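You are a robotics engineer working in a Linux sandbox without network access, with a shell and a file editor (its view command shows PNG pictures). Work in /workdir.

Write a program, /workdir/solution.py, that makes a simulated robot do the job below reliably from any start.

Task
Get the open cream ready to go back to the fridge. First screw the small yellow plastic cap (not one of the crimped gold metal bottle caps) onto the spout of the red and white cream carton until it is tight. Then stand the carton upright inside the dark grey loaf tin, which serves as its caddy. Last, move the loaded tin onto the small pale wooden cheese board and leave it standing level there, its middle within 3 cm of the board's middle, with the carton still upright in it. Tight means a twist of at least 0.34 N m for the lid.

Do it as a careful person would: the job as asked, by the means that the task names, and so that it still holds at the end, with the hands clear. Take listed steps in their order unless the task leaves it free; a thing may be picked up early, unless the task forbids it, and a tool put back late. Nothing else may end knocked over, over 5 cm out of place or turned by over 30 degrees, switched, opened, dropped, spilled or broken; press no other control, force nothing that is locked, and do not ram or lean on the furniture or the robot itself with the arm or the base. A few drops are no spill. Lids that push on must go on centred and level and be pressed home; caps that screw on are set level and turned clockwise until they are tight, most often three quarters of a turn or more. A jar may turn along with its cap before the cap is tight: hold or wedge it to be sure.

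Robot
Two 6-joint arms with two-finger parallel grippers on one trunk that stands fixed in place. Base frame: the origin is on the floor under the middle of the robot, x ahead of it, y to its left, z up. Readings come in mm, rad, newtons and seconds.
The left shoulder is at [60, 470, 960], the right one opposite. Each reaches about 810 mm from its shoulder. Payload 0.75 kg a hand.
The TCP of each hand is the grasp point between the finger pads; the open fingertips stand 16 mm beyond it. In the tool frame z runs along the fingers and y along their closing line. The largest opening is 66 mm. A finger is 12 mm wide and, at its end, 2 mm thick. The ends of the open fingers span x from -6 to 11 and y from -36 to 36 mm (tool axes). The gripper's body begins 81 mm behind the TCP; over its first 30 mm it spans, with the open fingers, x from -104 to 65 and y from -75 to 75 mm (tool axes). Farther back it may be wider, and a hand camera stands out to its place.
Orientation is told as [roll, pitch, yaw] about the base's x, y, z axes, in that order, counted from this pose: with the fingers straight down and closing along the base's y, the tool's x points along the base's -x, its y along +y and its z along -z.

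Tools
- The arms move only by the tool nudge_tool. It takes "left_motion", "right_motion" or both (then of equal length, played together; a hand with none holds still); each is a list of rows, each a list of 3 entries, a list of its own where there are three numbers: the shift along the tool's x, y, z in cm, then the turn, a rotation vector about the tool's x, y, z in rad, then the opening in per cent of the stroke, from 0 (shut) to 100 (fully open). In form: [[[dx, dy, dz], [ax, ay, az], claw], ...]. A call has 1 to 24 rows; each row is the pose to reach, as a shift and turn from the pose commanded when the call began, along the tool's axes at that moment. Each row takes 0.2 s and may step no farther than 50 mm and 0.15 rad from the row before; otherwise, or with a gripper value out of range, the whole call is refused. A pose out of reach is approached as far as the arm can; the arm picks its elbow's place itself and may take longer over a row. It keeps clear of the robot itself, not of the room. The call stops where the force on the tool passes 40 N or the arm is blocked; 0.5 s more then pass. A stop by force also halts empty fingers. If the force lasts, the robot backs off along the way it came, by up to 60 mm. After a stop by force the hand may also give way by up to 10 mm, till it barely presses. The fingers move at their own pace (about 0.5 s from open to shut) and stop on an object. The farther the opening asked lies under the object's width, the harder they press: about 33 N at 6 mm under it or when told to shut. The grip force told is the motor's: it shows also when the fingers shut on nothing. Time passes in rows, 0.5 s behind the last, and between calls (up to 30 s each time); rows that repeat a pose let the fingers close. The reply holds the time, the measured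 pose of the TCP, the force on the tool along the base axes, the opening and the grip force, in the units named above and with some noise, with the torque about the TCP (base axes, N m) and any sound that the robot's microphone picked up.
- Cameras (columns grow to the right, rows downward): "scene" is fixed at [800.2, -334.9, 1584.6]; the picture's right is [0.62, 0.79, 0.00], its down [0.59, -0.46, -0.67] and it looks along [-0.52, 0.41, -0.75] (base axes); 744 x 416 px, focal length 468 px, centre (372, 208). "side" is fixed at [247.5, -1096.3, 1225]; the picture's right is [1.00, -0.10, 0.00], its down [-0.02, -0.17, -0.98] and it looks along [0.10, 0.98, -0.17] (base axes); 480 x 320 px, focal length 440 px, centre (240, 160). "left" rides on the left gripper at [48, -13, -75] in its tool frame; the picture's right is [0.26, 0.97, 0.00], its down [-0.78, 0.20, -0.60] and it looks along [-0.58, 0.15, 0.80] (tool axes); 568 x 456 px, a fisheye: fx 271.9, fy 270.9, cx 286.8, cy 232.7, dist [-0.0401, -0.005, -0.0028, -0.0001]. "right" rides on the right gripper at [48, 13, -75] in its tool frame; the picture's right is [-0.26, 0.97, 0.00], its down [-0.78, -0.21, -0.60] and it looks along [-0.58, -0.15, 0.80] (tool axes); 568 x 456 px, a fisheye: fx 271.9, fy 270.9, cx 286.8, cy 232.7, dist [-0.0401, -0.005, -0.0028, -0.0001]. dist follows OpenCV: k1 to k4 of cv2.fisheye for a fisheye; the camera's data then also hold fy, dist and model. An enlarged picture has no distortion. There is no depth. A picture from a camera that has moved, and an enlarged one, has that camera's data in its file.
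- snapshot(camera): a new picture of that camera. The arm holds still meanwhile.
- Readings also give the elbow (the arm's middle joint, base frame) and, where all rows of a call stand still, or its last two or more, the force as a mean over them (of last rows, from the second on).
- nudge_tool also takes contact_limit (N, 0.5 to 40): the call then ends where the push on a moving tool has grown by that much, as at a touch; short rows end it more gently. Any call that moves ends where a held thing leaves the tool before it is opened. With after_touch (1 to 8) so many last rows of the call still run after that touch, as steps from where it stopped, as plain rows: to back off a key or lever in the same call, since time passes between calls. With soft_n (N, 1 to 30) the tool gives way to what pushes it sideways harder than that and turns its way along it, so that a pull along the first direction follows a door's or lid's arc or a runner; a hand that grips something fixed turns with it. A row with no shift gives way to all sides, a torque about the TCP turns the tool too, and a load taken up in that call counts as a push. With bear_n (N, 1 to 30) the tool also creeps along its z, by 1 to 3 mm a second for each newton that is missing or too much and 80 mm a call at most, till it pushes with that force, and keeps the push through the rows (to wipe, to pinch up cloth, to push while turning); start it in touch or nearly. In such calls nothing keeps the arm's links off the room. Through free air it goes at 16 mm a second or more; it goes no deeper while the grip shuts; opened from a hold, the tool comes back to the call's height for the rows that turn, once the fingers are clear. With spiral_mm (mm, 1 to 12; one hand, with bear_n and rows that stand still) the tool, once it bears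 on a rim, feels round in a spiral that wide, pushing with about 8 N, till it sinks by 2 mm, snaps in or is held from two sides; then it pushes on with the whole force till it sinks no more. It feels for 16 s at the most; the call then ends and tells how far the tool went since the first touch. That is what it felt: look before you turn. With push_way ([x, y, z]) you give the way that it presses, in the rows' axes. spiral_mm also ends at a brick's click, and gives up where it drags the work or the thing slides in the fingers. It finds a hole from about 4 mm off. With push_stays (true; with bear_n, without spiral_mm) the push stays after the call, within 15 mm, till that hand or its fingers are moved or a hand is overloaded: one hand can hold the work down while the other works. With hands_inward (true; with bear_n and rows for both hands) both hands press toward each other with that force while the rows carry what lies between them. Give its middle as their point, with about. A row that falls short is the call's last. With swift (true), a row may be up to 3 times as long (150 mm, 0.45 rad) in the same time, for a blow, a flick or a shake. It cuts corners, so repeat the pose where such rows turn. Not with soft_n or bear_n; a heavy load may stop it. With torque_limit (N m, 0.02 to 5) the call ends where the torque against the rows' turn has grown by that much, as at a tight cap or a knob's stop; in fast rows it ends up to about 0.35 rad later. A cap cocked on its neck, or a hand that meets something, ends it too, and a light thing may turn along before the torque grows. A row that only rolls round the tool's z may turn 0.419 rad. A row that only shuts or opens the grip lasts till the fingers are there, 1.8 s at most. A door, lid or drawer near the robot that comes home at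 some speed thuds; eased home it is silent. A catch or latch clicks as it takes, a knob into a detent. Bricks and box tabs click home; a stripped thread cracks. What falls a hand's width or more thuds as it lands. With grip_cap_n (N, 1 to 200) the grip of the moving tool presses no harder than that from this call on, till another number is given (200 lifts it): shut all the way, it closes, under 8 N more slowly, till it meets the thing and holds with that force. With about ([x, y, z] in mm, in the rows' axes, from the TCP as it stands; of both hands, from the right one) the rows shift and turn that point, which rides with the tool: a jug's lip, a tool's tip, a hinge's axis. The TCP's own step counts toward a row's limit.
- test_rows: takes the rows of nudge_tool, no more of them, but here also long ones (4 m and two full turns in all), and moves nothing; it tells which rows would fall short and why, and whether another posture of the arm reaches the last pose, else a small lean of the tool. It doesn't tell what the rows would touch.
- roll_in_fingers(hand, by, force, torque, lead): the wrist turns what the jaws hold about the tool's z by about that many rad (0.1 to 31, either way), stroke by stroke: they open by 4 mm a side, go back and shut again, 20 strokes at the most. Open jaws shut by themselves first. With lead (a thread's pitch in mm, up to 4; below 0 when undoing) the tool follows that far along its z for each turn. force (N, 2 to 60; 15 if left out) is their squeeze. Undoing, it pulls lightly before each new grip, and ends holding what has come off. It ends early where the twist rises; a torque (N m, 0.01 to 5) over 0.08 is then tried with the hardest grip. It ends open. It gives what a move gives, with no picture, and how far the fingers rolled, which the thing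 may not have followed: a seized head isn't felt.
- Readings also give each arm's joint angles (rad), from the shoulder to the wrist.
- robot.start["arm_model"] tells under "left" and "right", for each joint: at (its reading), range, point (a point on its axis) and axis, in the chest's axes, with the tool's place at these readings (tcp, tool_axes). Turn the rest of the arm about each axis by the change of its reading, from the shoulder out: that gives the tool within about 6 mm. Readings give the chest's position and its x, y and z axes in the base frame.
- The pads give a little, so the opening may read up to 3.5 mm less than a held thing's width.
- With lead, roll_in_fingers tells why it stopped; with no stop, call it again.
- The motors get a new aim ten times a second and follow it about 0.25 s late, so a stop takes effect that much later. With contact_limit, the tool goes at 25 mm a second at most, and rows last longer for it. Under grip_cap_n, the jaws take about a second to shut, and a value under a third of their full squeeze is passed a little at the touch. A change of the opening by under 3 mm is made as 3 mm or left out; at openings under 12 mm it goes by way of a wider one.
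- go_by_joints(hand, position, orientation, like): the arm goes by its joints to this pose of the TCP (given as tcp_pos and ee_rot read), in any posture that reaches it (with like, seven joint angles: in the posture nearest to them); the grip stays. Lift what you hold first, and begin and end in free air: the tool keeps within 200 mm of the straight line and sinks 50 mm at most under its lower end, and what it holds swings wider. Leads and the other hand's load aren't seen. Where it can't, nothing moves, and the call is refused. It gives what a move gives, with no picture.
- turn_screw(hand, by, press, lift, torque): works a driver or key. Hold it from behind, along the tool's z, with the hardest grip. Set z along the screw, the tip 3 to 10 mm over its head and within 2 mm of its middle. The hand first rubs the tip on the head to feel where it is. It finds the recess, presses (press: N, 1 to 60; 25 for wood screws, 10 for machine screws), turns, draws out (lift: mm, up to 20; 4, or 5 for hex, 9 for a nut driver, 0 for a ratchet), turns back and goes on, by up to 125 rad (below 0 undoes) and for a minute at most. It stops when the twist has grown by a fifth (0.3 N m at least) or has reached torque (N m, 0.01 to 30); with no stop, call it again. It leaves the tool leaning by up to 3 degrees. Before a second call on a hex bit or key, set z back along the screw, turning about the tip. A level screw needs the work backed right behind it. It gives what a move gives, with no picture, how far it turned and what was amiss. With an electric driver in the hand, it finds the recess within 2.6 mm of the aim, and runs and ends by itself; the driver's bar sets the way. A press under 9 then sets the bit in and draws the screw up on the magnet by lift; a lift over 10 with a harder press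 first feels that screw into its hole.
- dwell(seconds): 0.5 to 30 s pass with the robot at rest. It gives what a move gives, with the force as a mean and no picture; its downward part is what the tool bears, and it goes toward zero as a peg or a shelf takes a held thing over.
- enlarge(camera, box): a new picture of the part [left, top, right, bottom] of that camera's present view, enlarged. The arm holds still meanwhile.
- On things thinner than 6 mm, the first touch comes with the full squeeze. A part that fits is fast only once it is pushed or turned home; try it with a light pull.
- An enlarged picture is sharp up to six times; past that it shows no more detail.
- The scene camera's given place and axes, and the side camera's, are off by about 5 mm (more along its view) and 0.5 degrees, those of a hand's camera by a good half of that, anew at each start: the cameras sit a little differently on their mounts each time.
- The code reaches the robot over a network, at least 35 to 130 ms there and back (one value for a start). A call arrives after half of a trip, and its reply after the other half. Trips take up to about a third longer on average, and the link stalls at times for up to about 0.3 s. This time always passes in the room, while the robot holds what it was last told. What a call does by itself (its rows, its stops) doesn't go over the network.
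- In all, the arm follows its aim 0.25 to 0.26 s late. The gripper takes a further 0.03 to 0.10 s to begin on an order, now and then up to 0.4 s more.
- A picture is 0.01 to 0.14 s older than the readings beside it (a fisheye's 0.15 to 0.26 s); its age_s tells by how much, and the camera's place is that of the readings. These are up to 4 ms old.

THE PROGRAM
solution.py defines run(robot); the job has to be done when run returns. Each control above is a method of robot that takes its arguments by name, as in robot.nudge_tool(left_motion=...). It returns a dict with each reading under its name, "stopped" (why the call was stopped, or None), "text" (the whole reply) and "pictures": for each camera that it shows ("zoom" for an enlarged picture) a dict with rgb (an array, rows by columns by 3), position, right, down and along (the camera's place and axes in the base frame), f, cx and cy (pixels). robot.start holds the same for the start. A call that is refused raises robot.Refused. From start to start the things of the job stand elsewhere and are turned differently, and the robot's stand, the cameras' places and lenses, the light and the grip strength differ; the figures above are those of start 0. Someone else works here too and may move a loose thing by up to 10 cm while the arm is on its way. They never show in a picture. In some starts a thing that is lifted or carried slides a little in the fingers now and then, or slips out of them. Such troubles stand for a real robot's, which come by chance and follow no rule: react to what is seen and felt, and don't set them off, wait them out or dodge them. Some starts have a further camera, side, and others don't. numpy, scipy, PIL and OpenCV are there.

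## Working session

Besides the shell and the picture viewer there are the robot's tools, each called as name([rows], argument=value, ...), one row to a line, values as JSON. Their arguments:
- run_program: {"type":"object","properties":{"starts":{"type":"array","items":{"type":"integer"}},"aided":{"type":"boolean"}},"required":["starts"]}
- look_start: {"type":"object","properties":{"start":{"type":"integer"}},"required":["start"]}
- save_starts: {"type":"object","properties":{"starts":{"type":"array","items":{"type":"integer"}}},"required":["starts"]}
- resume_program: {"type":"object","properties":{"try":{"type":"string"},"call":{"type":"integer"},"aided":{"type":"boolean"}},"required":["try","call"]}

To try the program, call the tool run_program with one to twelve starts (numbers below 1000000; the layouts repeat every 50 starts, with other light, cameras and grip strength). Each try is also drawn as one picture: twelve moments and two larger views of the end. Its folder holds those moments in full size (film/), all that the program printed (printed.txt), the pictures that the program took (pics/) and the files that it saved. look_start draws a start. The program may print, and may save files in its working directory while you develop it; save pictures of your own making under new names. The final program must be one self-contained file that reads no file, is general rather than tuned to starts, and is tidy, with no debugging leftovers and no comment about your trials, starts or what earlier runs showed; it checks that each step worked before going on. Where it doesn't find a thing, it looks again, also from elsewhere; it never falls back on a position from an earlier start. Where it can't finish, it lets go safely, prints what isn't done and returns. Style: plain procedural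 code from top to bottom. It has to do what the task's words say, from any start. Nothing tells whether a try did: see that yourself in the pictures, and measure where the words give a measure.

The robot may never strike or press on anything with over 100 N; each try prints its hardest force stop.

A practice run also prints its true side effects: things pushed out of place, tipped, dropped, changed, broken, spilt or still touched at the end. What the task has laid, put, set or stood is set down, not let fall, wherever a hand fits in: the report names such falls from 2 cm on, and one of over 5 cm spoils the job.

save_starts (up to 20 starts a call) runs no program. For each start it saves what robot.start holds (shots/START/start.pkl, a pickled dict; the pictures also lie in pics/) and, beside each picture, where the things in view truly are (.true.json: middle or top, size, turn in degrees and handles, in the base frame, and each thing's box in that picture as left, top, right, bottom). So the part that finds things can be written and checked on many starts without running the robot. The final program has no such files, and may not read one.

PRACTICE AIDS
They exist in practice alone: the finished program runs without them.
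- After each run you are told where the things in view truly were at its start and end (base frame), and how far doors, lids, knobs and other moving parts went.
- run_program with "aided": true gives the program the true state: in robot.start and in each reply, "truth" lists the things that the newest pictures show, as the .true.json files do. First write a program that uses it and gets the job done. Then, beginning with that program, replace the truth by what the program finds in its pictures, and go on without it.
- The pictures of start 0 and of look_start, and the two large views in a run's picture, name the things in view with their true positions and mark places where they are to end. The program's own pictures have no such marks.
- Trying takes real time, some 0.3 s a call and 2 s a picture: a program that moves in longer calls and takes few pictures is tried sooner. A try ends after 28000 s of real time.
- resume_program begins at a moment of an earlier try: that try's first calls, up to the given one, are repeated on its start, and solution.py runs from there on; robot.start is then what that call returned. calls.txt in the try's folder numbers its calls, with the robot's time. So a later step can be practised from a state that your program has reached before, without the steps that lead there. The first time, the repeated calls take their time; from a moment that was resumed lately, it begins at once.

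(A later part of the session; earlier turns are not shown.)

```bash
cd /workdir; cat dev/p5_plan.py dev/p6_handle.py
```

```text
# ---------------------------------------------------------------- room for the hands

OTHER = {"left": "right", "right": "left"}


def distance_to(points, name, pose):
    local = (points - pose[0]) @ pose[1]
    nearest = np.inf
    for box in np.array(BOXES[name], float):
        beyond = np.abs(local - box.mean(1)) - (box[:, 1] - box[:, 0]) / 2
        nearest = min(nearest, np.min(np.linalg.norm(np.maximum(beyond, 0), axis=1) + np.minimum(beyond.max(1), 0)))
    return nearest


def obstacles(hand, *left_out):
    """The poses of all that this hand must keep clear of."""
    poses = {name: thing["pose"] for name, thing in things.items() if thing["pose"] and name not in arms[hand]["held"]}
    poses["hand"] = hand_pose(OTHER[hand])
    return without(poses, *left_out)


def without(poses, *names):
    return {name: pose for name, pose in poses.items() if name not in names}


def room(points, poses):
    return min([distance_to(points, name, pose) for name, pose in poses.items()] + [200.0])


def grasp_room(tool, width, name, poses):
    """The least gap around a hand at a grasp; the fingers may touch the thing that they take."""
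    body = placed(tool, HAND_BODY)
    return min(room(body, poses), room(placed(tool, finger_points(width)), without(poses, name)), body[:, 2].min() - TABLE)


def ease_of(hand, *tools):
    """How far from its limits the arm is at the worst of these poses."""
    return min(slack(joints_for(hand, *tool)) for tool in tools)


def tool_for(pose, held):
    """The hand's pose that puts a thing, held at this pose in the hand, at a pose in the room."""
    return compose(pose, relative(held, ORIGIN))


def backed_off(tool, distance):
    return shifted(tool, -distance * tool[1][:, 2])


def route(hand, goal, points, poses, margin=12.0):
    """Poses that lead to a goal and keep these points of the hand and its load clear; None if there are none."""
    start = hand_pose(hand)
    least = min(margin, room(placed(start, points), poses) - 2, room(placed(goal, points), poses) - 2)
    floor = min(TABLE + margin, placed(start, points)[:, 2].min() - 2, placed(goal, points)[:, 2].min() - 2)

    def over(pose, z, back):
        inward = rot_z(bearing(hand, pose[0]))[:, 0]
        return at_height(pose[0], max(z, pose[0][2])) - back * inward, pose[1]

    def upright(pose):
        return pose[0], rot_about(np.cross(pose[1][:, 2], -UP) * 0.8) @ pose[1]

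    ways = [[goal]]
    middle, across = (start[0] + goal[0]) / 2, np.cross(UP, goal[0] - start[0]) / (flat(goal[0] - start[0]) + 1e-9)
    for aside in (40, -40, 80, -80):
        if (middle + aside * across)[0] > min(start[0][0], goal[0][0]):
            ways += [[(middle + aside * across, R), goal] for R in (start[1], goal[1])]
    for z in np.minimum(max(start[0][2], goal[0][2]) + np.array([0, 18, 40, 70, 100, 140, 190]), 1110):
        for back in (0,) if arms[hand]["load"] else (0, 60, 130):
            a, b = over(start, z, back), over(goal, z, back)
            ways += [[b, goal], [a, goal], [a, b, goal]]
            if arms[hand]["load"] is None and z > 1000:
                ways += [[a, upright(a), upright(b), b, goal]]
    for way in ways:
        path = plan(hand, start, way, 25.0)
        if path is not None:
            swept = np.vstack([placed(true_pose(hand, q), points) for q in path])
            if swept[:, 2].min() >= floor and room(swept, poses) >= least:
                return way
    return None


def go(hand, *poses, **options):
    stopped = move(hand, *poses, **options)
    if stopped:
        raise Trouble(f"the {hand} hand was stopped: {stopped}")


def travel(hand, goal, width=None, pace=35.0):
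    """Go to a pose around all known things, with whatever the hand holds."""
    points = [HAND_BODY, finger_points(max(opening(hand), width or 0))]
    points += [placed(held, thing_points(name)) for name, held in arms[hand]["held"].items()]
    way = route(hand, goal, np.vstack(points), obstacles(hand))
    if way is None:
        raise Trouble(f"the {hand} hand has no free way to {np.round(goal[0])}")
    go(hand, *way, width=width, pace=pace)


# ---------------------------------------------------------------- grasps

CAP_WIDTH, TIN_WIDTH = 42.0, 34.0


def cap_grasp(pose, heading, lean=0.0):
    R = pointing(heading, lean)
    return pose[0] + (1.0 + 4 * np.cos(lean) + 7 * np.sin(lean)) * UP - R @ [1.5, 0, 12], R


def carton_grasp(pose, heading, lean, roll):
    R = pointing(heading, lean, roll)
    return pose[0] + 90 * UP - R @ [2, 0, 6], R


def hold_grasp(pose, heading):
    """From the side, camera on top, shallow enough to leave the spout to the other hand."""
    return pose[0] + 90 * UP - 18 * rot_z(heading)[:, 0], pointing(heading, 1.2, np.pi)


def tin_grasp(pose, side, along, lean, roll):
    """Astride a long wall, sloping with it and leaning along it."""
    R = pose[1] @ rot_about([-TIN_SLOPE * side, 0, 0]) @ pointing(0.0, lean, roll)
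    return placed(pose, np.array([along, side * 50.5, TIN_HEIGHT - 33])) - R @ [3, 0, TIP], R


def best_of(options):
    """Of pairs (merit, choice), the one with the greatest merit. A merit of 1 means ample margins, 0 none."""
    return max(options, key=lambda option: option[0], default=(-1.0, None))


def best_cap_grasp(pose, poses, lean=0.0):
    options = []
    for turn in np.radians(np.arange(-165, 166, 15) if lean == 0 else np.arange(-90, 91, 15)):
        tool = cap_grasp(pose, bearing("left", pose[0]) + turn, lean)
        merit = min(ease_of("left", tool, backed_off(tool, 50)) / 0.15, 1.5)
        if merit > 0:
            merit = min(merit, grasp_room(tool, CAP_WIDTH, "cap", poses) / 14)
        options.append((merit - 0.05 * abs(turn), tool))
    return best_of(options)


def hold_merit(pose, heading, poses):
    """How well the right hand can hold a carton that stands here while the left hand works above its spout."""
    tool = hold_grasp(pose, heading)
    merit = min(ease_of("right", tool, backed_off(tool, 90), shifted(tool, 90 * UP)) / 0.17,
                ease_of("left", (pose[0] + (SPOUT_TOP + 55) * UP, pointing(bearing("left", pose[0])))) / 0.17, 1.5)
    if merit > 0:
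        merit = min(merit, *(grasp_room(backed_off(tool, back), STROKE, "carton", poses) / 16 for back in (0, 45, 90)))
    return merit


def hold_heading(pose):
    return 0.5 + wrap(yaw_of(pose) - 0.5, np.pi / 2)


def cap_merit(pose, heading, poses):
    """How well the cap can be picked up while the carton is held here."""
    if "cap" not in poses:
        return 1.5
    return best_cap_grasp(poses["cap"], {**poses, "carton": pose, "hand": hold_grasp(pose, heading)})[0]


def work_spots(poses):
    """Places and turns at which the carton could be held, the best first."""
    front = min(poses["tin"][0][0] - 10, things["carton"]["pose"][0][0])
    corners, spots = thing_points("carton")[::3], []
    for x in front + np.arange(0, 100, 14):
        for y in np.arange(20, 230, 14):
            for heading in np.radians([15, 25, 35, 42, 48]):
                pose = (np.array([x, y, TABLE]), rot_z(heading))
                merit = room(placed(pose, corners), poses) / 22
                if merit > 0.4:
                    spots.append((min(merit, hold_merit(pose, heading, poses)), pose))
    return sorted((spot for spot in spots if spot[0] > 0.4), key=lambda spot: -spot[0])


def best_work_spot(poses):
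    best = (-1.0, None)
    for merit, pose in work_spots(poses):
        if merit <= best[0] or best[0] > 1.0:
            break
        if "cap" not in poses or flat(pose[0] - poses["cap"][0]) > 70:
            best = best_of([best, (min(merit, cap_merit(pose, yaw_of(pose), poses)), pose)])
    return best


def best_carton_move(pose, target, poses):
    """A grasp from above with which the left hand can take the carton to a target, and the target turned to suit."""
    options = []
    for quarter in range(4):
        for lean in (0.0, 0.25, 0.5, 0.7):
            for roll in (0.0, np.pi):
                tool = carton_grasp(pose, yaw_of(pose) + quarter * np.pi / 2, lean, roll)
                merit = min(ease_of("left", tool, backed_off(tool, 70), shifted(tool, 45 * UP)) / 0.2,
                            grasp_room(tool, STROKE, "carton", poses) / 14, 1.3)
                for turn in np.arange(4) * np.pi / 2 if merit > 0 else ():
                    goal = (target[0], target[1] @ rot_z(turn))
                    end = compose(goal, relative(pose, tool))
                    swing = abs(joints_for("left", *end)[5] - joints_for("left", *tool)[5])
                    options.append((min(merit, ease_of("left", end, backed_off(end, 70)) / 0.2,
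                                        grasp_room(end, STROKE, "carton", without(poses, "carton")) / 14)
                                    - 0.2 * lean - 0.05 * swing - 0.02 * roll, (tool, goal)))
    return best_of(options)


def best_cap_move(poses, spot):
    """A grasp with which the left hand can move the cap, and a place for it that is well away from the carton's spot."""
    pose = things["cap"]["pose"]
    merit, tool = best_of((merit - 0.5 * lean, tool) for lean in (0.0, 0.3, 0.55)
                          for merit, tool in [best_cap_grasp(pose, poses, lean)])
    options = []
    for x in max(spot[0][0], 370) + np.array([0, 35, 70]):
        for y in spot[0][1] + np.array([130, 160, 190, 220]):
            p = np.array([x, y, TABLE])
            goal = (p, rot_z(bearing("left", p) - bearing("left", pose[0])) @ pose[1])
            end = compose(goal, relative(pose, tool))
            options.append((min(merit, ease_of("left", end) / 0.15, grasp_room(end, CAP_WIDTH, "cap", without(poses, "cap")) / 20,
                                cap_merit(spot, yaw_of(spot), {**poses, "cap": goal})) - 0.0005 * flat(p - pose[0]), (tool, goal)))
    return best_of(options)


def best_tin_move(pose, target, poses):
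    """A hand and its grasp on a long wall, as near the load's middle as there is room, to take the tin to a target."""
    balance, options = 0.4 * relative(pose, poses["carton"])[0][0] * inside(poses["carton"][0], "tin"), []
    for hand in ("right", "left"):
        side = 1.0 if pose[1][:, 1] @ (SHOULDER[hand] - pose[0] - [400, 0, 0]) > 0 else -1.0
        for along in np.arange(-60, 61, 10):
            for lean in (0.0, 0.2, -0.2, 0.4, -0.4, 0.6, -0.6):
                for roll in (0.0, np.pi):
                    tool = tin_grasp(pose, side, along, lean, roll)
                    goal = (target[0], rot_z(wrap(yaw_of(target) - yaw_of(pose), np.pi)) @ pose[1])
                    end = compose(goal, relative(pose, tool))
                    merit = min(ease_of(hand, tool, backed_off(tool, 80), shifted(end, 20 * UP), backed_off(end, 60)) / 0.2, 1.2)
                    if merit > 0 and abs(joints_for(hand, *end)[5] - joints_for(hand, *tool)[5]) < 3:
                        merit = min(merit, *(grasp_room(backed_off(tool, back), TIN_WIDTH, "tin", poses) / 12 for back in (0, 30, 60)))
                        options.append((merit - 0.012 * abs(along - balance) - 0.3 * abs(lean), (hand, tool, goal)))
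    return best_of(options)


def best_place_in_tin(tin, held, poses):
    """Where in the tin the right hand can stand the carton: toward one end, which leaves the long wall free for a grasp."""
    options = []
    for along in (55, -55, 40, -40):
        for turn in np.radians(np.arange(0, 360, 7.5)):
            goal = compose(tin, (np.array([along, 0.0, TIN_FLOOR]), rot_z(turn)))
            tool = tool_for(goal, held)
            merit = min(ease_of("right", tool, backed_off(tool, 70), shifted(tool, 95 * UP)) / 0.17, 1.2)
            if merit > 0:
                merit = min(merit, *(grasp_room(backed_off(tool, back), STROKE, "carton", poses) / 12 for back in (0, 35, 70)))
                options.append((merit - 0.3 * abs(np.sin(2 * turn)) + 0.003 * abs(along) + 0.001 * (goal[0] - tin[0])[1], goal))
    return best_of(options)


# ---------------------------------------------------------------- finding things

MIRROR = {"left": 1.0, "right": -1.0}


def look(camera, *wanted):
    """Take a picture with a hand's camera or a fixed one; return the wanted things that it does not show."""
    view = hand_view(camera) if camera in arms else room_view(camera)
    if camera in arms:
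        if arms[camera]["load"]:
            measure_load(view)
        for hand in arms:
            hide_load(view, hand)
    seen = see(view, wanted, [name for name in things if name not in wanted])
    return [name for name in wanted if name not in seen]


def park(hand):
    goal = (np.array([290.0, 340 * MIRROR[hand], 1090.0]), pointing(-0.5 * MIRROR[hand], 0.1))
    if np.linalg.norm(hand_pose(hand)[0] - goal[0]) > 30:
        travel(hand, goal, width=STROKE, pace=45)


def look_over(hand, place, *wanted):
    """Look at the table from above, from one of several places."""
    x, y, heading, lean = ((380, 130, -1.2, 0.0), (330, 130, -0.6, 0.1), (420, 280, -0.3, 0.2), (430, 40, -1.0, 0.5))[place]
    travel(hand, (np.array([x, y * MIRROR[hand], 1080.0]), pointing(heading * MIRROR[hand], lean)), width=STROKE, pace=45)
    return look(hand, *wanted)


def find(*names, first=None):
    """Look for things with one camera after another as they stand, then with each free hand from several places."""
    free = [hand for hand in ("left", "right") if arms[hand]["load"] is None]
    for camera in dict.fromkeys([first or "scene", "scene", *free]):
        names = names and look(camera, *names)
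    for hand in free if "cap" in names or "carton" in names else free[::-1]:
        if names:
            if OTHER[hand] in free:
                park(OTHER[hand])
            for place in range(4):
                names = names and look_over(hand, place, *names)
            park(hand)
            names = names and look("scene", *names)
    if names:
        raise Trouble(f"the {names[0]} was not found")


def survey():
    """Find all four things, and learn from them how far each hand is from where it is read."""
    for camera in cameras:
        unknown = [name for name in ("tin", "board", "carton", "cap") if things[name]["pose"] is None]
        see(room_view(camera), unknown if camera == "scene" else [], list(standing()))
    for hand in ("right", "left"):
        park(OTHER[hand])
        for place in range(4):
            look_over(hand, place, *[name for name in things if things[name]["pose"] is None])
            if np.trace(state["covariance"][np.ix_(arms[hand]["slots"][3:6], arms[hand]["slots"][3:6])]) < np.radians(2.4) ** 2:
                break
    find(*[name for name in things if things[name]["pose"] is None])


# ---------------------------------------------------------------- taking, carrying and setting down

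WIDTH = {"cap": CAP_WIDTH, "carton": STROKE, "tin": TIN_WIDTH}
STAGES = {"cap": (50, 16), "carton": (80, 45), "tin": (80, 48)}
WEIGHT = {"cap": 0.0, "carton": 2.5, "tin": 3.5}
SQUEEZE = {"cap": 200, "carton": 15, "tin": 200}
HELD_OPENING = {"cap": (21.0, 30.0), "carton": (48.0, 61.0), "tin": (1.0, 14.0)}
SYMMETRY = {"cap": 1e-9, "carton": np.pi / 2, "tin": np.pi, "board": np.pi}


def chosen(option, what):
    merit, choice = option
    if merit < 0.1:
        raise Trouble(f"there is no room to {what}")
    return choice


def stayed(name, before):
    """Tell whether a thing is still about where it was, and keep counting its turn from the same side."""
    p, turn = things[name]["pose"][0], wrap(yaw_of(things[name]["pose"]) - yaw_of(before), SYMMETRY[name])
    things[name]["pose"] = (p, rot_z(turn) @ before[1])
    return flat(p - before[0]) < 14 and abs(turn) < 0.15


def check_hold(hand):
    name = arms[hand]["load"]
    if not HELD_OPENING[name][0] < opening(hand) < HELD_OPENING[name][1]:
        arms[hand].update(load=None, held={}, weight=0.0)
        raise Trouble(f"the {name} is not in the {hand} hand")


def close_on(hand, name, tool):
    """Grip a thing, which centres it between the fingers; a carton in the tin rides along."""
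    miss = relative(hand_pose(hand), tool)[0] * [1, 0, 1]
    names = [name] + ["carton"] * (name == "tin" and inside(things["carton"]["pose"][0], "tin"))
    arms[hand].update(load=name, held={other: shifted(relative(tool, things[other]["pose"]), miss) for other in names})
    say('close on', name, 'miss', relative(hand_pose(hand), tool)[0])
    grip(hand, 0, grip_cap_n=SQUEEZE[name])
    show(hand, 'gripped'); tell(name)
    check_hold(hand)


def take(hand, name, tool):
    """Come up to a grasp in stages, measuring the thing anew at each, and grip it. False if it has been moved."""
    planned = things[name]["pose"]
    grasp = relative(planned, tool)
    far, near = STAGES[name]
    for distance in (far, near):
        if distance == far:
            travel(hand, backed_off(tool, far), width=WIDTH[name])
        else:
            go(hand, backed_off(tool, near), pace=15)
        if look(hand, name):
            go(hand, backed_off(tool, far + 30), pace=15)
            find(name, first=hand)
            return False
        if not stayed(name, planned):
            return False
        tool = compose(things[name]["pose"], grasp)
    go(hand, backed_off(tool, 0.85 * near), tool, pace=8)
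    close_on(hand, name, tool)
    return True


def let_go(hand):
    """Open the fingers, note where the load stands and draw back."""
    arm, q, gripped = arms[hand], read_joints(hand), arms[hand]["load"]
    grip(hand, WIDTH[gripped])
    show(hand, 'let go'); tell(*arm['held'])
    for name in list(arm["held"]):
        held = arm["held"].pop(name)
        p, R = compose(true_pose(hand, q), held)
        things[name]["pose"] = (at_height(p, level_at(name, p)), rot_z(yaw_of((p, R))))
        link = link_of(lambda change: compose(true_pose(hand, q, arm["offsets"] + change), held), 9)
        tie(state["covariance"], name, arm, link, 4.0, 0.05)
    arm["load"] = None
    go(hand, backed_off(hand_pose(hand), STAGES[gripped][0]), pace=15)


def lift(hand):
    go(hand, shifted(hand_pose(hand), 16 * UP), pace=8, weight=sum(WEIGHT[name] for name in arms[hand]["held"]))
    show(hand, 'lifted'); tell(*arms[hand]['held'])
    check_hold(hand)
    measure_load(hand_view(hand))


def tool_at(hand, goal):
    """The hand's pose that puts its load at a goal."""
    return tool_for(goal, arms[hand]["held"][arms[hand]["load"]])


def carry(hand, goal, clearance=16.0):
    travel(hand, shifted(tool_at(hand, goal), clearance * UP), pace=20)
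    show(hand, f'over {tool_at(hand, goal)[0] + clearance * UP}'); tell()
    check_hold(hand)


def set_down(hand, goal):
    """Lower the load from above a goal till it stands, and let go."""
    tool = tool_at(hand, goal)
    go(hand, (at_height(tool[0], hand_pose(hand)[0][2] - 2), tool[1]), shifted(tool, 12 * UP), pace=12, ease=False)
    show(hand, 'low'); tell(*arms[hand]['held'])
    go(hand, shifted(tool, -3 * UP), pace=3, weight=0.0, free=False)
    show(hand, f'down {tool[0]} goal {goal[0]}'); tell(*arms[hand]['held'])
    check_hold(hand)
    let_go(hand)


def put(hand, goal):
    lift(hand)
    carry(hand, goal)
    set_down(hand, goal)


def move_carton(target):
    tool, goal = chosen(best_carton_move(things["carton"]["pose"], target, obstacles("left")), "take the carton from above")
    if take("left", "carton", tool):
        put("left", goal)


def shift_tin(target):
    hand, tool, goal = chosen(best_tin_move(things["tin"]["pose"], target, standing()), "take the tin")
    park(OTHER[hand])
    if take(hand, "tin", tool):
        put(hand, goal)
        park(hand)
        find("tin")


def make_room():
    """Move one thing, so that one hand can hold the carton while the other picks up the cap and screws it on."""
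    poses = without(standing(), "carton")
    merit, spot = best_work_spot(poses)
    spots = work_spots(without(poses, "cap"))
    say('spot', merit, spot and spot[0], len(spots))
    if merit > 0.75:
        move_carton(spot)
    elif not spots or spots[0][0] < 0.9:
        tin = poses["tin"]
        shift_tin((np.array([tin[0][0], min(tin[0][1] - 40, -130), TABLE]), rot_z(np.pi / 2)))
    else:
        merit, choice = best_cap_move(standing(), spots[0][1])
        if merit < 0.3:
            move_carton(max(spots, key=lambda spot: flat(spot[1][0] - poses["cap"][0]))[1])
        elif take("left", "cap", choice[0]):
            put("left", choice[1])


def hold_carton():
    """Take the carton from the side with the right hand, after making room for that if need be."""
    carton, poses = things["carton"]["pose"], without(standing(), "carton")
    heading = hold_heading(carton)
    merit = min(hold_merit(carton, heading, poses), cap_merit(carton, heading, poses))
    say('as it is', merit)
    if merit < 0.5:
        park("right")
        make_room()
    else:
        park("left")
        if take("right", "carton", hold_grasp(carton, heading)) and measure_load(hand_view("right")) < STILL_THERE["carton"]:
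            raise Trouble("the carton does not sit in the hand as it should")
```

```bash
cd /workdir; cat dev/p7_job.py dev/dbg.py dev/ov.py dev/lg.py dev/ed.py dev/t10.py tools.py
```

```text
# ---------------------------------------------------------------- screwing the cap on

FIRST_ROLL, LAST_ROLL = -2.85, 2.8
SEATED, HOME = 129.8, 127.3
TIGHTENING = 0.42


def cap_height():
    """How high the cap's lower edge is on the carton, as the holding hand's camera sees it; infinite if it shows no cap."""
    view = hand_view("right")
    pose = compose(hand_pose("right"), arms["right"]["held"]["carton"])
    ring, heights = circle_edge(CAP_RADIUS, 0, ANY, 96), np.arange(121.0, 140.0, 0.25)
    ring = ring[facing(ring, relative(pose, eye_pose(view))[0] - 128 * UP) > 0.3]
    pixels = project(view, placed(pose, ring[:, None, :3] + heights[:, None] * UP)).astype(np.float32)
    yellow = np.nan_to_num(colour_cues(cv2.remap(view["image"], pixels, None, cv2.INTER_LINEAR))["yellow"])
    rise = yellow[:, 8:] - np.maximum(yellow[:, :-8], 0)
    clear = rise.max(1) > max(0.3, 0.5 * rise.max())
    height = float(np.median(heights[4:-4][rise.argmax(1)][clear])) if clear.sum() > 3 else np.inf
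    say('cap height', height, rise.max(), clear.sum()); tell('cap', 'carton')
    return height


def screwing_pose(spout, roll):
    return pointing(bearing("left", spout), 0.0, roll + arms["left"]["offsets"][5])


def find_spout():
    """Measure the held cap and the spout in one picture of the left hand."""
    view = hand_view("left")
    if measure_load(view) < STILL_THERE["cap"]:
        raise Trouble("the cap does not sit in the hand as it should")
    hide_load(view, "left")
    result = measure(view, ["carton"], {"carton": things["carton"]["pose"]})
    if result["score"]["carton"] < STILL_THERE["carton"]:
        raise Trouble("the spout is not where it was")
    accept(result)
    return things["carton"]["pose"][0] + SPOUT_TOP * UP


def set_cap_on(aside):
    """Set the cap level on the spout, off its measured middle by so much along the tool's x and y, and bear on it lightly."""
    spout = things["carton"]["pose"][0] + SPOUT_TOP * UP
    R = screwing_pose(spout, FIRST_ROLL)
    travel("left", (spout + 45 * UP - 22 * R[:, 0], R))
    check_hold("left")
    spout = find_spout() + R[:, :2] @ aside
    cap = arms["left"]["held"]["cap"][0]
    on_rim = spout - R @ cap
    say('held cap', cap); tell('cap', 'carton')
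    go("left", (on_rim + 20 * UP, R), (on_rim + 4 * UP, R), pace=8, ease=False)
    line_up("left", spout - hand_pose("left")[1] @ cap)
    show('left', f'hover {on_rim}'); tell('cap', 'carton')
    sink("left", hand_pose("left")[0][2] - on_rim[2] + 8, 5)
    press("left", 3)
    show('left', f'sunk {on_rim[2] - hand_pose("left")[0][2]:.1f}'); tell('cap', 'carton')
    check_hold("left")


def twist_felt():
    return float(-reading("left", "moment") @ read_pose("left")[1][:, 2])


def turn_cap(idle):
    """Turn the cap clockwise in ever smaller steps; tell whether it got tight before the wrist's end."""
    while twist_felt() < idle + TIGHTENING:
        if read_joints("left")[5] > LAST_ROLL:
            return False
        if twist("left", float(np.clip((idle + TIGHTENING + 0.05 - twist_felt()) / 1.5, 0.05, 0.28))):
            raise Trouble("the left hand was stopped while turning the cap")
        check_hold("left")
        say('   turn', np.degrees(read_joints('left')[5]), twist_felt(), hand_pose('left')[0], hand_pose('right')[0])
    return True


def leave_cap_on():
    """Let go of the cap on the spout; from now on it is part of the carton."""
    grip("left", CAP_WIDTH)
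    arms["left"].update(load=None, held={})
    things["cap"]["pose"], things["carton"]["outline"], state["cap"] = None, closed_carton_outline, "loose"
    go("left", shifted(hand_pose("left"), 45 * UP), pace=12)


def screw_on():
    """Seat the held cap and turn it; where it rides on the rim or jams high up, turn it back and aim a little aside."""
    for aside in ((0, 0), (-1.6, 0), (0.8, 1.4), (0.8, -1.4), (1.8, 0), (-1.2, 2), (-1.2, -2)):
        set_cap_on(np.array(aside, float))
        twist("left", 0.8)
        if cap_height() < SEATED:
            tight = turn_cap(min(twist_felt(), 0.12))
            if not tight or cap_height() < HOME:
                leave_cap_on()
                state["cap"] = "tight" if tight else "loose"
                return
        twist("left", FIRST_ROLL - read_joints("left")[5])
        go("left", shifted(hand_pose("left"), 25 * UP), pace=8)
    raise Trouble("the cap does not take the thread")


def turn_further():
    """Grip the cap where it sits on the spout and go on turning; one that is not on the thread is lifted off."""
    height = cap_height()
    if height == np.inf:
        things["carton"]["outline"], state["cap"] = open_carton_outline, "off"
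        raise Trouble("the cap is not on the spout")
    R = screwing_pose(things["carton"]["pose"][0], -1.5)
    for distance in (50, 18):
        travel("left", (things["carton"]["pose"][0] + (height + 17 + distance) * UP - 1.5 * R[:, 0], R), width=CAP_WIDTH)
        result = measure(hand_view("left"), ["carton"], {"carton": things["carton"]["pose"]})
        if result["score"]["carton"] > STILL_THERE["carton"]:
            accept(result)
    things["cap"]["pose"] = (things["carton"]["pose"][0] + height * UP, np.eye(3))
    tool = (things["cap"]["pose"][0] + 17 * UP - 1.5 * R[:, 0], R)
    go("left", shifted(tool, 15 * UP), tool, pace=6)
    close_on("left", "cap", tool)
    if height > SEATED:
        things["cap"]["pose"], things["carton"]["outline"], state["cap"] = None, open_carton_outline, "off"
        go("left", shifted(hand_pose("left"), 25 * UP), pace=8)
        return
    press("left", 3)
    tight = turn_cap(0.08) and cap_height() < HOME
    leave_cap_on()
    state["cap"] = "tight" if tight else "loose"


def close_carton():
    """Take the next step toward a tight cap."""
    if state["cap"] == "off" and things["cap"]["pose"] is None and arms["left"]["load"] is None:
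        find("cap")
    elif arms["right"]["load"] is None:
        hold_carton()
    elif arms["left"]["load"]:
        screw_on()
    elif state["cap"] == "loose":
        turn_further()
    else:
        take("left", "cap", chosen(best_cap_grasp(things["cap"]["pose"], obstacles("left")), "pick up the cap"))


# ---------------------------------------------------------------- the tin and the board

def carton_in_tin():
    return arms["right"]["load"] != "carton" and inside(things["carton"]["pose"][0], "tin")


def tin_on_board():
    return "tin" in standing() and flat(things["tin"]["pose"][0] - things["board"]["pose"][0]) < 20


def load_tin():
    """Take the next step toward standing the carton in the tin."""
    if arms["right"]["load"] is None:
        return hold_carton()
    park("left")
    lift("right")
    for _ in range(4):
        tin = things["tin"]["pose"]
        goal = chosen(best_place_in_tin(tin, arms["right"]["held"]["carton"], obstacles("right")), "stand the carton in the tin")
        carry("right", goal, TIN_HEIGHT + 16)
        find("tin", first="right")
        if stayed("tin", tin):
            set_down("right", compose(things["tin"]["pose"], relative(tin, goal)))
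            return find("carton", "tin", first="right")
    raise Trouble("the tin was never where it had been seen")


def board_shows(hand):
    """Tell whether this hand's camera makes out the board's edges in the shadow under the carried tin."""
    view = hand_view(hand)
    hide_load(view, OTHER[hand])
    score = measure(view, ["board"])["score"]["board"]
    say('board shows', score)
    return score > 0.3


def serve_tin():
    """Take the loaded tin by its wall and stand it on the board."""
    hand, tool, _ = chosen(best_tin_move(things["tin"]["pose"], shifted(things["board"]["pose"], BOARD_HEIGHT * UP), standing()),
                           "take the tin")
    say('tin grasp', hand, relative(things['tin']['pose'], tool)[0], np.degrees(joints_for(hand, *tool)))
    park(OTHER[hand])
    if not take(hand, "tin", tool):
        return
    lift(hand)
    for attempt in range(4):
        board, turn = things["board"]["pose"], yaw_of(things["tin"]["pose"])
        find("board")
        settled = stayed("board", board) and attempt > 0
        board = things["board"]["pose"]
        goal = (board[0] + BOARD_HEIGHT * UP, rot_z(turn + wrap(yaw_of(board) - turn, np.pi)))
        carry(hand, goal)
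        if settled or board_shows(OTHER[hand]):
            measure_load(hand_view(hand))
            return set_down(hand, goal)
        carry(hand, things["tin"]["pose"], BOARD_HEIGHT + 16)
    raise Trouble("the board was never where it had been seen")


# ---------------------------------------------------------------- the job

def clear_hands():
    """Set down what the hands hold where it was taken, and draw them back."""
    for hand, arm in arms.items():
        name = arm["load"]
        if name == "cap" and (things["cap"]["pose"] is None or arms["right"]["load"] and np.linalg.norm(
                hand_pose(hand)[0] - things["carton"]["pose"][0] - (SPOUT_TOP + 10) * UP) < 16):
            leave_cap_on()
        elif name and np.linalg.norm(compose(hand_pose(hand), arm["held"][name])[0] - things[name]["pose"][0]) < 10:
            let_go(hand)
        elif name:
            put(hand, things[name]["pose"])
        elif hand_pose(hand)[0][2] < 1040:
            grip(hand, max(opening(hand), TIN_WIDTH))
            move(hand, backed_off(hand_pose(hand), 60), pace=15)
        park(hand)


def look_around():
    find("tin", "board", "carton", *["cap"] * (state["cap"] == "off"))


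def undone():
    steps = {"the cap is not screwed on tight": state["cap"] == "tight",
             "the carton does not stand in the tin": all(things[name]["pose"] for name in ("carton", "tin")) and carton_in_tin(),
             "the tin does not stand on the board": all(things[name]["pose"] for name in ("tin", "board")) and tin_on_board()}
    return [step for step, done in steps.items() if not done]


def run(robot):
    set_up(robot)
    work(robot, [survey])


def work(robot, chores):
    troubles = 0
    for _ in range(60):
        try:
            if chores:
                chores[0]()
                chores.pop(0)
            elif state["cap"] != "tight":
                close_carton()
            elif not carton_in_tin():
                load_tin()
            elif not tin_on_board():
                serve_tin()
            else:
                clear_hands()
                look_around()
                if not undone():
                    return print("done")
        except (Trouble, robot.Refused) as trouble:
            print("trouble:", trouble); say('TROUBLE', trouble); tell()
            troubles += 1
            chores = [clear_hands, look_around]
            if troubles > 3:
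                break
    print("not done:", undone())


# ---- development aids
import pickle, time, copy, traceback, sys
np.set_printoptions(precision=1, suppress=True, linewidth=200)
import os
REAL = {}
LOG = []
TXT = []
NAMES = {'cap': 'lid', 'carton': 'light cream carton', 'tin': 'loaf tin', 'board': 'cheese board'}
def say(*a):
    TXT.append(f"[{state['reply'].get('time_s', 0):.0f} #{getattr(state.get('robot'), 'n', 0)}] " + ' '.join(f'{x:.2f}' if isinstance(x, (float, np.floating)) else str(x) for x in a))
def show(h, tag=''):
    r = state['reply']
    say(tag, h[0], 'p', hand_pose(h)[0], 'F', reading(h, 'force'), 'M', r[h + '_moment'], 'o', opening(h), 'g', r[h + '_grasp_force'], 'q5', float(np.degrees(read_joints(h)[5])), 
        [l[:130] for l in r['text'].split('\n') if not l.startswith(('left', 'right', 'chest', 'time_s', 'stops so'))] or '')
def truth_of(r, name):
    c = [t for t in r.get('truth', []) if t['name'] == NAMES[name] and 'centre' in t and t['centre'][0] < 760]
    return c[0] if c else None
def tell(*names):
    r = state['robot'].last
    x = [f"{n} {[int(v) for v in t['centre']]} y{t['yaw']:.0f} t{t['tilt']}" for n in names or NAMES for t in [truth_of(r, n)] if t]
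    if x: say('   TRUE', *x)
def from_truth():
    for n in NAMES:
        t = truth_of(state['robot'].last, n)
        if t: put(n, (np.array([*t['centre'][:2], t['foot_top_z'][0]]), rot_z(np.radians(t['yaw']))), 5)
def snap():
    return copy.deepcopy(dict(arms=arms, cameras=cameras, things={n: dict(t, outline=t['outline'].__name__) for n, t in things.items()},
                              state={k: v for k, v in state.items() if k not in ('robot', 'reply')}))
def unsnap(s):
    s = copy.deepcopy(s); arms.update(s['arms']); cameras.clear(); cameras.update(s['cameras']); state.update(s['state'])
    things.update({n: dict(t, outline=globals()[t['outline']]) for n, t in s['things'].items()})
class Spy:
    def __init__(s, robot):
        s.r = robot; s.start = s.last = robot.start; s.Refused = robot.Refused; s.n = 0; s.keep('start', {}, robot.start, snap())
    def keep(s, name, kw, r, before):
        r = dict(r); r['pictures'] = {c: dict(p, rgb=cv2.imencode('.jpg', p['rgb'], [cv2.IMWRITE_JPEG_QUALITY, 97, cv2.IMWRITE_JPEG_SAMPLING_FACTOR, cv2.IMWRITE_JPEG_SAMPLING_FACTOR_444])[1]) for c, p in r.get('pictures', {}).items()}
        LOG.append(dict(n=s.n, name=name, kw=kw, r=r, snap=before))
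    def __getattr__(s, name):
        def call(**kw):
            before = snap(); t0 = os.times().elapsed; r = getattr(s.r, name)(**kw); REAL[name] = REAL.get(name, 0) + os.times().elapsed - t0; s.n += 1; s.last = r; s.keep(name, kw, r, before)
            if r.get('stopped'): say('STOPPED', str(r['stopped'])[:150])
            return r
        return call
_accept = accept
def accept(res):
    _accept(res); r = getattr(state['robot'], 'last', {})
    def one(n):
        t = truth_of(r, n); p = things[n]['pose']
        return f"{n} {p[0][:2]} {np.degrees(yaw_of(p)):.0f} q{res['score'][n]:.2f}" + (f" e{p[0][:2] - t['centre'][:2]}" if t else '')
    say('  seen', getattr(state['robot'], 'n', 0) and LOG[-1]['kw'].get('camera'), *[one(n) for n in res['score']])
_measure_load = measure_load
def measure_load(view):
    arm = view['owner']; a = arm['held'][arm['load']]; s = _measure_load(view); b = arm['held'][arm['load']]
    say('  load', arm['load'], s, 'moved', b[0] - a[0], np.degrees(rot_vector(b[1] @ a[1].T)), 'tilt', np.degrees((hand_pose(view['hand'])[1] @ b[1])[:2, 2])); return s
_run = globals().get('run')
def run(robot):
    try: _run(Spy(robot))
    except Exception: TXT.append(traceback.format_exc()); print(traceback.format_exc()[-400:])
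    finally:
        say('REAL', {k: int(v) for k, v in REAL.items()}, 'cpu', time.process_time())
        pickle.dump(LOG, open('log.pkl', 'wb')); open('trace.txt', 'w').write('\n'.join(TXT) + '\n')
def restore(robot, name, n):
    "the program's state just after call n"
    L = pickle.load(open(f'/workdir/runs/{name}/log.pkl', 'rb'))
    unsnap(([e for e in L if e['n'] > n][:1] or L[-1:])[0]['snap'])
    for h in arms: arms[h]['claw'] = [x for x in L if x['n'] <= n][-1]['snap']['arms'][h]['claw']
    state.update(robot=robot, reply=robot.start if 'left_opening' in robot.start else [x['r'] for x in L if x['n'] <= n and 'left_opening' in x['r']][-1]); robot.n = n
def zoom(robot, cam, P, half=70):
    pic = robot.start['pictures'].get(cam)
    if pic is None: return
    v = make_view(dict(pic, rgb=np.zeros((4, 4, 3), np.uint8))); v['owner'] = {'offsets': np.zeros(6)}; u, w = project(v, P)
    W, H = (744, 416) if cam == 'scene' else (480, 320); b = half * H / W
    u = np.clip(u, half, W - half); w = np.clip(w, b, H - b)
    robot.enlarge(camera=cam, box=[int(u - half), int(w - b), int(u + half), int(w + b)])
import sys; sys.path.insert(0,'/workdir'); sys.path.insert(0,'/workdir/dev')
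from lg import *
import solution as S
np.set_printoptions(precision=2,suppress=True,linewidth=200)
def at(L,n,after=False):
    "restore the state before call n (or after its processing) and return its view"
    i=[k for k,e in enumerate(L) if e['n']==n][0]; e=L[i]
    S.unsnap((L[min(i+1,len(L)-1)] if after else e)['snap'])
    S.state['reply']=[x['r'] for x in L[:i+1] if 'left_opening' in x['r']][-1]
    class R: n=0; last={}
    S.state['robot']=R
    h=e['kw'].get('camera','left')
    return S.hand_view(h,e['r']['pictures'][h]) if h in S.arms else S.room_view(h,e['r']['pictures'][h])
def crop(view,c,half,z,pts=(),gain=1.0):
    M=np.array([[z,0,(half-c[0])*z],[0,z,(half-c[1])*z]],float)
    rgb=np.where(np.isnan(view['image'][...,:1]),view['rgb']*[.6,.6,1]+[0,0,50],view['rgb']*gain)
    im=cv2.warpAffine(np.clip(rgb,0,255).astype(np.uint8),M,(int(2*half*z),)*2,flags=cv2.INTER_CUBIC)
    for p in pts:
        q=M@[p[0],p[1],1]
        if np.abs(q).max()<5000: cv2.circle(im,(int(round(q[0])),int(round(q[1]))),1,(0,255,255),-1)
    return im
def outline_px(view,outline,pose):
    e=outline(pose[1].T@(S.eye_pose(view)[0]-pose[0])); return S.project(view,e[:,:3]@pose[1].T+pose[0])
def overlay(L,n,z=1.0,c=None,half=None,after=True):
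    v=at(L,n,after); pts=[]
    for name,t in S.things.items():
        pose=t['pose']
        for h,a in S.arms.items():
            if name in a['held']: pose=S.compose(S.hand_pose(h),a['held'][name])
        if pose is not None: pts+=list(outline_px(v,t['outline'],pose))
    H,W=v['rgb'].shape[:2]
    return crop(v,c or (W/2,H/2),half or max(H,W)/2,z,pts)
if __name__=='__main__':
    L=getlog(sys.argv[1]); ns=[int(a) for a in sys.argv[2].split(',')]
    cols=min(len(ns),3 if len(ns)!=4 else 2); z=min(1.3,1500/cols/568)
    ims=[cv2.resize(overlay(L,n,z),(int(568*z),)*2) for n in ns]; sheet(ims,cols,'a.jpg',ns)
import sys,glob,os; sys.path.insert(0,'/workdir')
from tools import *
def rundir(n=None):
    if n is None: return max(glob.glob('/workdir/runs/*'),key=lambda d:os.path.getmtime(d+'/printed.txt') if os.path.exists(d+'/printed.txt') else 0)
    return sorted(glob.glob(f'/workdir/runs/{n}*'))[-1]
def getlog(n=None):
    L=pickle.load(open(rundir(n)+'/log.pkl','rb'))
    for e in L:
        for p in e['r']['pictures'].values(): p['rgb']=cv2.imdecode(p['rgb'],1)
    return L
def sub(f,a,b,n=1):
    s=open(f).read(); assert s.count(a)>=1,(f,a); open(f,'w').write(s.replace(a,b) if n==0 else s.replace(a,b,n))
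def cut(f,a,b,new):
    "replace from the text a up to (not including) the text b"
    s=open(f).read(); i=s.index(a); j=s.index(b,i+1) if b else len(s); open(f,'w').write(s[:i]+new+s[j:])
import sys; sys.path.insert(0,'dev')
from ov import *
from solution import *
for s in range(20):
    class R: start=load(s)
    set_up(R); T=truth(s); t0=time.time()
    if s==17: T['lid']={'centre':[420,198,865],'yaw':90}
    for n in NAMES: things[n]['pose']=(np.array([*T[NAMES[n]]['centre'][:2],860.]),rot_z(np.radians(T[NAMES[n]]['yaw'])))
    poses=without(standing(),'carton'); c=things['carton']['pose']; h=hold_heading(c)
    line=f"{s} carton {c[0][:2]} {np.degrees(h):.0f} tin {poses['tin'][0][:2]} cap {poses['cap'][0][:2]} now {hold_merit(c,h,poses):.1f} {cap_merit(c,h,poses):.1f}"
    m,spot=best_work_spot(poses)
    if spot:
        m2,(tool,goal)=best_carton_move(c,spot,standing())
        line+=f" | spot {m:.2f} {spot[0][:2]} {np.degrees(yaw_of(spot)):.0f} move {m2:.2f} lean {np.degrees(np.arccos(-tool[1][2,2])):.0f}"
    print(line,'%.1fs'%(time.time()-t0))
import pickle, json, numpy as np, glob
def load(s): return pickle.load(open(f'/workdir/shots/{s}/start.pkl','rb'))
def truth(s):
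    T={}
    for f in glob.glob(f'/workdir/shots/{s}/pics/*.true.json'):
        for t in json.load(open(f))['things']:
            if 'centre' in t: T[t['name']]=t
            else: T[t['name']+'_top']=t
    return T
import cv2
def sheet(ims,cols,name,labels=None,scale=1.0):
    h=max(i.shape[0] for i in ims); w=max(i.shape[1] for i in ims)
    rows=(len(ims)+cols-1)//cols
    S=np.zeros((rows*h,cols*w,3),np.uint8)
    for k,i in enumerate(ims):
        if i.ndim==2: i=np.dstack([i]*3)
        r,c=divmod(k,cols); S[r*h:r*h+i.shape[0],c*w:c*w+i.shape[1]]=i
        if labels is not None: cv2.putText(S,str(labels[k]),(c*w+4,r*h+20),0,0.7,(0,255,255),2)
    if scale!=1: S=cv2.resize(S,None,fx=scale,fy=scale,interpolation=cv2.INTER_AREA if scale<1 else cv2.INTER_CUBIC)
    cv2.imwrite(f'/workdir/v/{name}.png' if '.' not in name else f'/workdir/v/{name}',S[...,::-1])
```

```bash
cd /workdir; ls runs/020_start2; cat runs/020_start2/trace.txt | cut -c1-260 | tail -70; cat runs/020_start2/printed.txt
```

```text
calls.txt
film
film.png
log.pkl
pics
printed.txt
solution.py
trace.txt
[96 #61] cap height 125.00 0.91 26
[96 #61]    TRUE cap [363, 68, 991] y-17 t1 carton [362, 67, 927] y103 t1
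[106 #65] lifted r p [352.2  66.1 957.1] F [ 2.1  8.8 -5.9] M [0.0, 0.05, -0.33] o 53.70 g 12.40 q5 -70.08 
[106 #65]    TRUE carton [364, 68, 937] y103 t2
[106 #66]   load carton 0.42 moved [ 0.4 -0.2 -0.3] [-0.1 -0.   0.6] tilt [-1.1  1. ]
[110 #67] over [ 357.7 -117.8 1035.8] r p [ 358.7 -118.5 1037.1] F [ 0.5 -4.1 -7. ] M [0.08, 0.1, 0.36] o 53.70 g 12.70 q5 -65.30 
[110 #67]    TRUE cap [371, -119, 1081] y-30 t0 carton [371, -119, 1017] y90 t0 tin [373, -174, 895] y90 t0 board [525, -53, 872] y90 t0
[110 #68]   load carton 0.46 moved [0.2 0.1 0. ] [ 0.3  0.1 -0.3] tilt [-0.6  0.3]
[110 #69]   seen scene tin [ 373.7 -171.5] 90 q0.56 e[0.7 2.5] board [525.5 -50.9] 90 q0.74 e[0.5 2.1]
[115 #70] low r p [ 354.6 -114.2  963.4] F [0.2 2.4 3.5] M [-0.1, -0.1, -0.37] o 53.70 g 13.00 q5 -50.56 
[115 #70]    TRUE carton [368, -113, 943] y90 t1
[118 #71] down [ 358.  -117.5  949.6] goal [ 374.  -116.5  864. ] r p [ 356.  -117.   951.8] F [-0.8 -0.7  2.5] M [-0.23, -0.51, -0.27] o 54.00 g 13.20 q5 -48.69 
[118 #71]    TRUE carton [369, -116, 931] y89 t1
[119 #72] let go r p [ 355.6 -117.7  949.1] F [-1.   2.2  1.5] M [-0.14, -0.33, -0.17] o 65.90 g 0.00 q5 -48.37 
[119 #72]    TRUE carton [368, -116, 930] y89 t0
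[121 #74]   seen right carton [ 370.9 -113.6] 0 q0.41 e[2.9 2.4] tin [ 374.5 -172.6] 90 q0.66 e[1.5 1.4] board [524.9 -51.9] 90 q0.44 e[-0.1  1.1]
[121 #74] tin grasp right [ 6.5 55.  52.2] [ 49.1  -0.6 126.    6.1  24.5 -50.5]
[127 #76]   seen right tin [ 374.2 -172.7] 90 q0.55 e[1.2 1.3] carton [ 370.6 -113.7] 0 q0.33 e[2.6 2.3] board [525.2 -52. ] 90 q0.44 e[0.2 1. ]
[129 #78]   seen right tin [ 374.5 -172.7] 90 q0.50 e[1.5 1.3] carton [ 370.  -114.1] 0 q0.31 e[2.  1.9]
[132 #79] close on tin miss [-0.4 -2.   0.3]
[133 #80] gripped r p [ 317.7 -166.7  911.7] F [0.7 0.1 0.6] M [-0.09, 0.45, -0.04] o 4.30 g 27.50 q5 -49.28 
[133 #80]    TRUE tin [373, -174, 895] y90 t0
[135 #81] lifted r p [ 318.7 -165.2  924.7] F [ 2.   5.5 -8.4] M [-0.5, 0.55, 0.09] o 4.30 g 27.70 q5 -48.23 
[135 #81]    TRUE tin [373, -173, 908] y90 t1 carton [368, -115, 944] y89 t1
[135 #82]   load tin 0.20 moved [0. 0. 0.] [0. 0. 0.] tilt [ 0.6 -0.5]
[135 #83]   seen scene board [525.5 -51.7] 90 q0.74 e[0.5 1.3]
[139 #84] over [470.5 -45.5 953.3] r p [469.6 -43.8 956.7] F [-17.  -16.6  -3.4] M [0.06, 0.03, -0.05] o 8.40 g 27.80 q5 -50.34 
[139 #84]    TRUE cap [560, 3, 998] y-29 t15 carton [543, 3, 936] y92 t15 tin [518, -54, 906] y92 t15 board [629, 6, 872] y92 t0
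[139 #85] board shows 0.04
[142 #86] over [ 319.5 -166.5  953.3] r p [ 323.2 -164.9  955. ] F [ 4.4  7.  -0.5] M [-0.06, -0.14, -0.03] o 8.10 g 27.70 q5 -48.26 
[142 #86]    TRUE cap [413, -117, 998] y-28 t14 carton [397, -118, 936] y93 t14 tin [374, -175, 906] y93 t14 board [629, 6, 872] y92 t0
[142 #87]   seen scene board [629.6   6.1] 92 q0.52 e[0.6 0.1]
[142 #87] TROUBLE the right hand has no free way to [574.  10. 953.]
[142 #87]    TRUE cap [413, -117, 998] y-28 t14 carton [397, -118, 936] y93 t14 tin [374, -175, 906] y93 t14 board [629, 6, 872] y92 t0
[145 #88] lifted r p [ 322.6 -166.2  966.2] F [ 1.9  3.6 -8. ] M [-0.31, 0.65, -0.02] o 8.10 g 27.50 q5 -47.57 
[145 #88]    TRUE tin [372, -177, 916] y92 t15 carton [396, -120, 945] y92 t15
[145 #89]   load tin 0.19 moved [0. 0. 0.] [0. 0. 0.] tilt [0.2 0.5]
[147 #90] over [ 319.5 -166.5  928.3] r p [ 320.9 -163.9  936.9] F [2.3 5.  1.5] M [-0.26, 0.14, 0.0] o 8.10 g 27.80 q5 -49.25 
[147 #90]    TRUE cap [402, -119, 997] y-29 t4 carton [398, -119, 932] y91 t4 tin [378, -175, 898] y91 t4 board [629, 6, 872] y92 t0
[148 #91] low r p [ 320.8 -166.2  929.4] F [-1.3  2.6 10.2] M [-0.41, 0.16, 0.16] o 8.10 g 28.40 q5 -49.31 
[148 #91]    TRUE tin [381, -178, 895] y91 t0 carton [398, -122, 930] y91 t0
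[151 #92] down [ 319.5 -166.5  912.3] goal [ 374.5 -172.7  860. ] r p [ 322.8 -165.4  923.7] F [ 0.3 -0.8 12. ] M [0.47, -0.16, -0.08] o 6.80 g 27.90 q5 -49.93 
[151 #92]    TRUE tin [381, -178, 895] y90 t0 carton [398, -122, 930] y90 t0
[153 #93] let go r p [ 323.3 -165.8  923.9] F [-1.4 -1.6 -1. ] M [0.15, -0.09, 0.0] o 33.80 g 0.00 q5 -49.82 
[153 #93]    TRUE tin [381, -178, 895] y90 t0 carton [398, -122, 930] y90 t0
[158 #96]   seen scene tin [ 381.6 -175.2] 90 q0.66 e[0.6 2.8] board [629.4   6.6] 92 q0.52 e[0.4 0.6]
[158 #96]   seen scene carton [ 395.7 -123.7] 2 q0.52 e[-2.3 -1.7]
[158 #96] tin grasp right [-31.5  53.8  48. ] [ 35.3  -4.5 136.   51.6  22.9  75.2]
[165 #98]   seen right tin [ 381.4 -175.1] 90 q0.65 e[0.4 2.9] carton [ 394.2 -122.9] 3 q0.37 e[-3.8 -0.9] board [629.7   7.1] 92 q0.51 e[0.7 1.1]
[167 #100]   seen right tin [ 381.4 -175.2] 90 q0.63 e[0.4 2.8] carton [ 394.2 -122.6] 3 q0.40 e[-3.8 -0.6]
[170 #101] close on tin miss [0.2 1.6 0.9]
[171 #102] gripped r p [ 326.3 -207.4  908.5] F [-2.9 -0.5  1. ] M [-0.27, 0.06, -0.11] o 4.30 g 28.30 q5 76.12 
[171 #102]    TRUE tin [380, -178, 896] y91 t1
[172 #103] lifted r p [ 327.6 -206.8  923.4] F [  0.1  -1.3 -10.4] M [-0.33, 0.49, 0.05] o 4.10 g 28.50 q5 83.97 
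[172 #103]    TRUE tin [381, -177, 910] y91 t0 carton [398, -120, 945] y91 t0
[172 #104]   load tin 0.62 moved [ 0.9  0.4 -0.4] [ 0.2 -0.7 -2.5] tilt [-0.3  0.8]
[172 #105]   seen scene board [629.2   7.2] 92 q0.51 e[0.2 1.2]
[172 #106] STOPPED stopped in row 22 (right hand): the force on the tool passed its limit at 40 N (the readings are from after the stop); the commanded pose is now the m
[178 #106] TROUBLE the right hand was stopped: stopped in row 22 (right hand): the force on the tool passed its limit at 40 N (the readings are from after the stop); the commanded pose is now the measured one
[178 #106]    TRUE cap [637, 70, 1025] y-27 t2 carton [635, 70, 961] y93 t2 tin [620, 13, 926] y93 t2 board [629, 6, 872] y92 t0
[180 #107] lifted r p [570.2 -13.8 969. ] F [-20.3 -16.4 -10.9] M [-0.38, 0.34, 0.02] o 4.10 g 28.00 q5 117.24 
[180 #107]    TRUE tin [621, 18, 956] y93 t3 carton [637, 73, 993] y92 t3
[180 #108]   load tin 0.68 moved [-1.7  0.8  0.3] [-0.5  0.  -0.5] tilt [ 0.7 -2.2]
[180 #109] STOPPED stopped in row 3 (right hand): the force on the tool passed its limit at 40 N (the readings are from after the stop); the commanded pose is now the me
[181 #109] TROUBLE the right hand was stopped: stopped in row 3 (right hand): the force on the tool passed its limit at 40 N (the readings are from after the stop); the commanded pose is now the measured one
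[181 #109]    TRUE cap [636, 70, 1022] y-26 t4 carton [632, 70, 957] y94 t4 tin [615, 13, 923] y92 t4 board [629, 6, 872] y92 t0
[181 #110] STOPPED stopped in row 1 (right hand): the force on the tool passed its limit at 40 N (the readings are from after the stop); the commanded pose is now the me
[182 #110] TROUBLE the right hand was stopped: stopped in row 1 (right hand): the force on the tool passed its limit at 40 N (the readings are from after the stop); the commanded pose is now the measured one
[182 #110]    TRUE cap [636, 70, 1022] y-26 t3 carton [633, 70, 957] y94 t3 tin [616, 13, 923] y92 t3 board [629, 6, 872] y92 t0
[182 #110] REAL {'snapshot': 53, 'nudge_tool': 735} cpu 17.61
trouble: the right hand has no free way to [574.  10. 953.]
trouble: the right hand was stopped: stopped in row 22 (right hand): the force on the tool passed its limit at 40 N (the readings are from after the stop); the commanded pose is now the measured one
trouble: the right hand was stopped: stopped in row 3 (right hand): the force on the tool passed its limit at 40 N (the readings are from after the stop); the commanded pose is now the measured one
trouble: the right hand was stopped: stopped in row 1 (right hand): the force on the tool passed its limit at 40 N (the readings are from after the stop); the commanded pose is now the measured one
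not done: ['the tin does not stand on the board']
```

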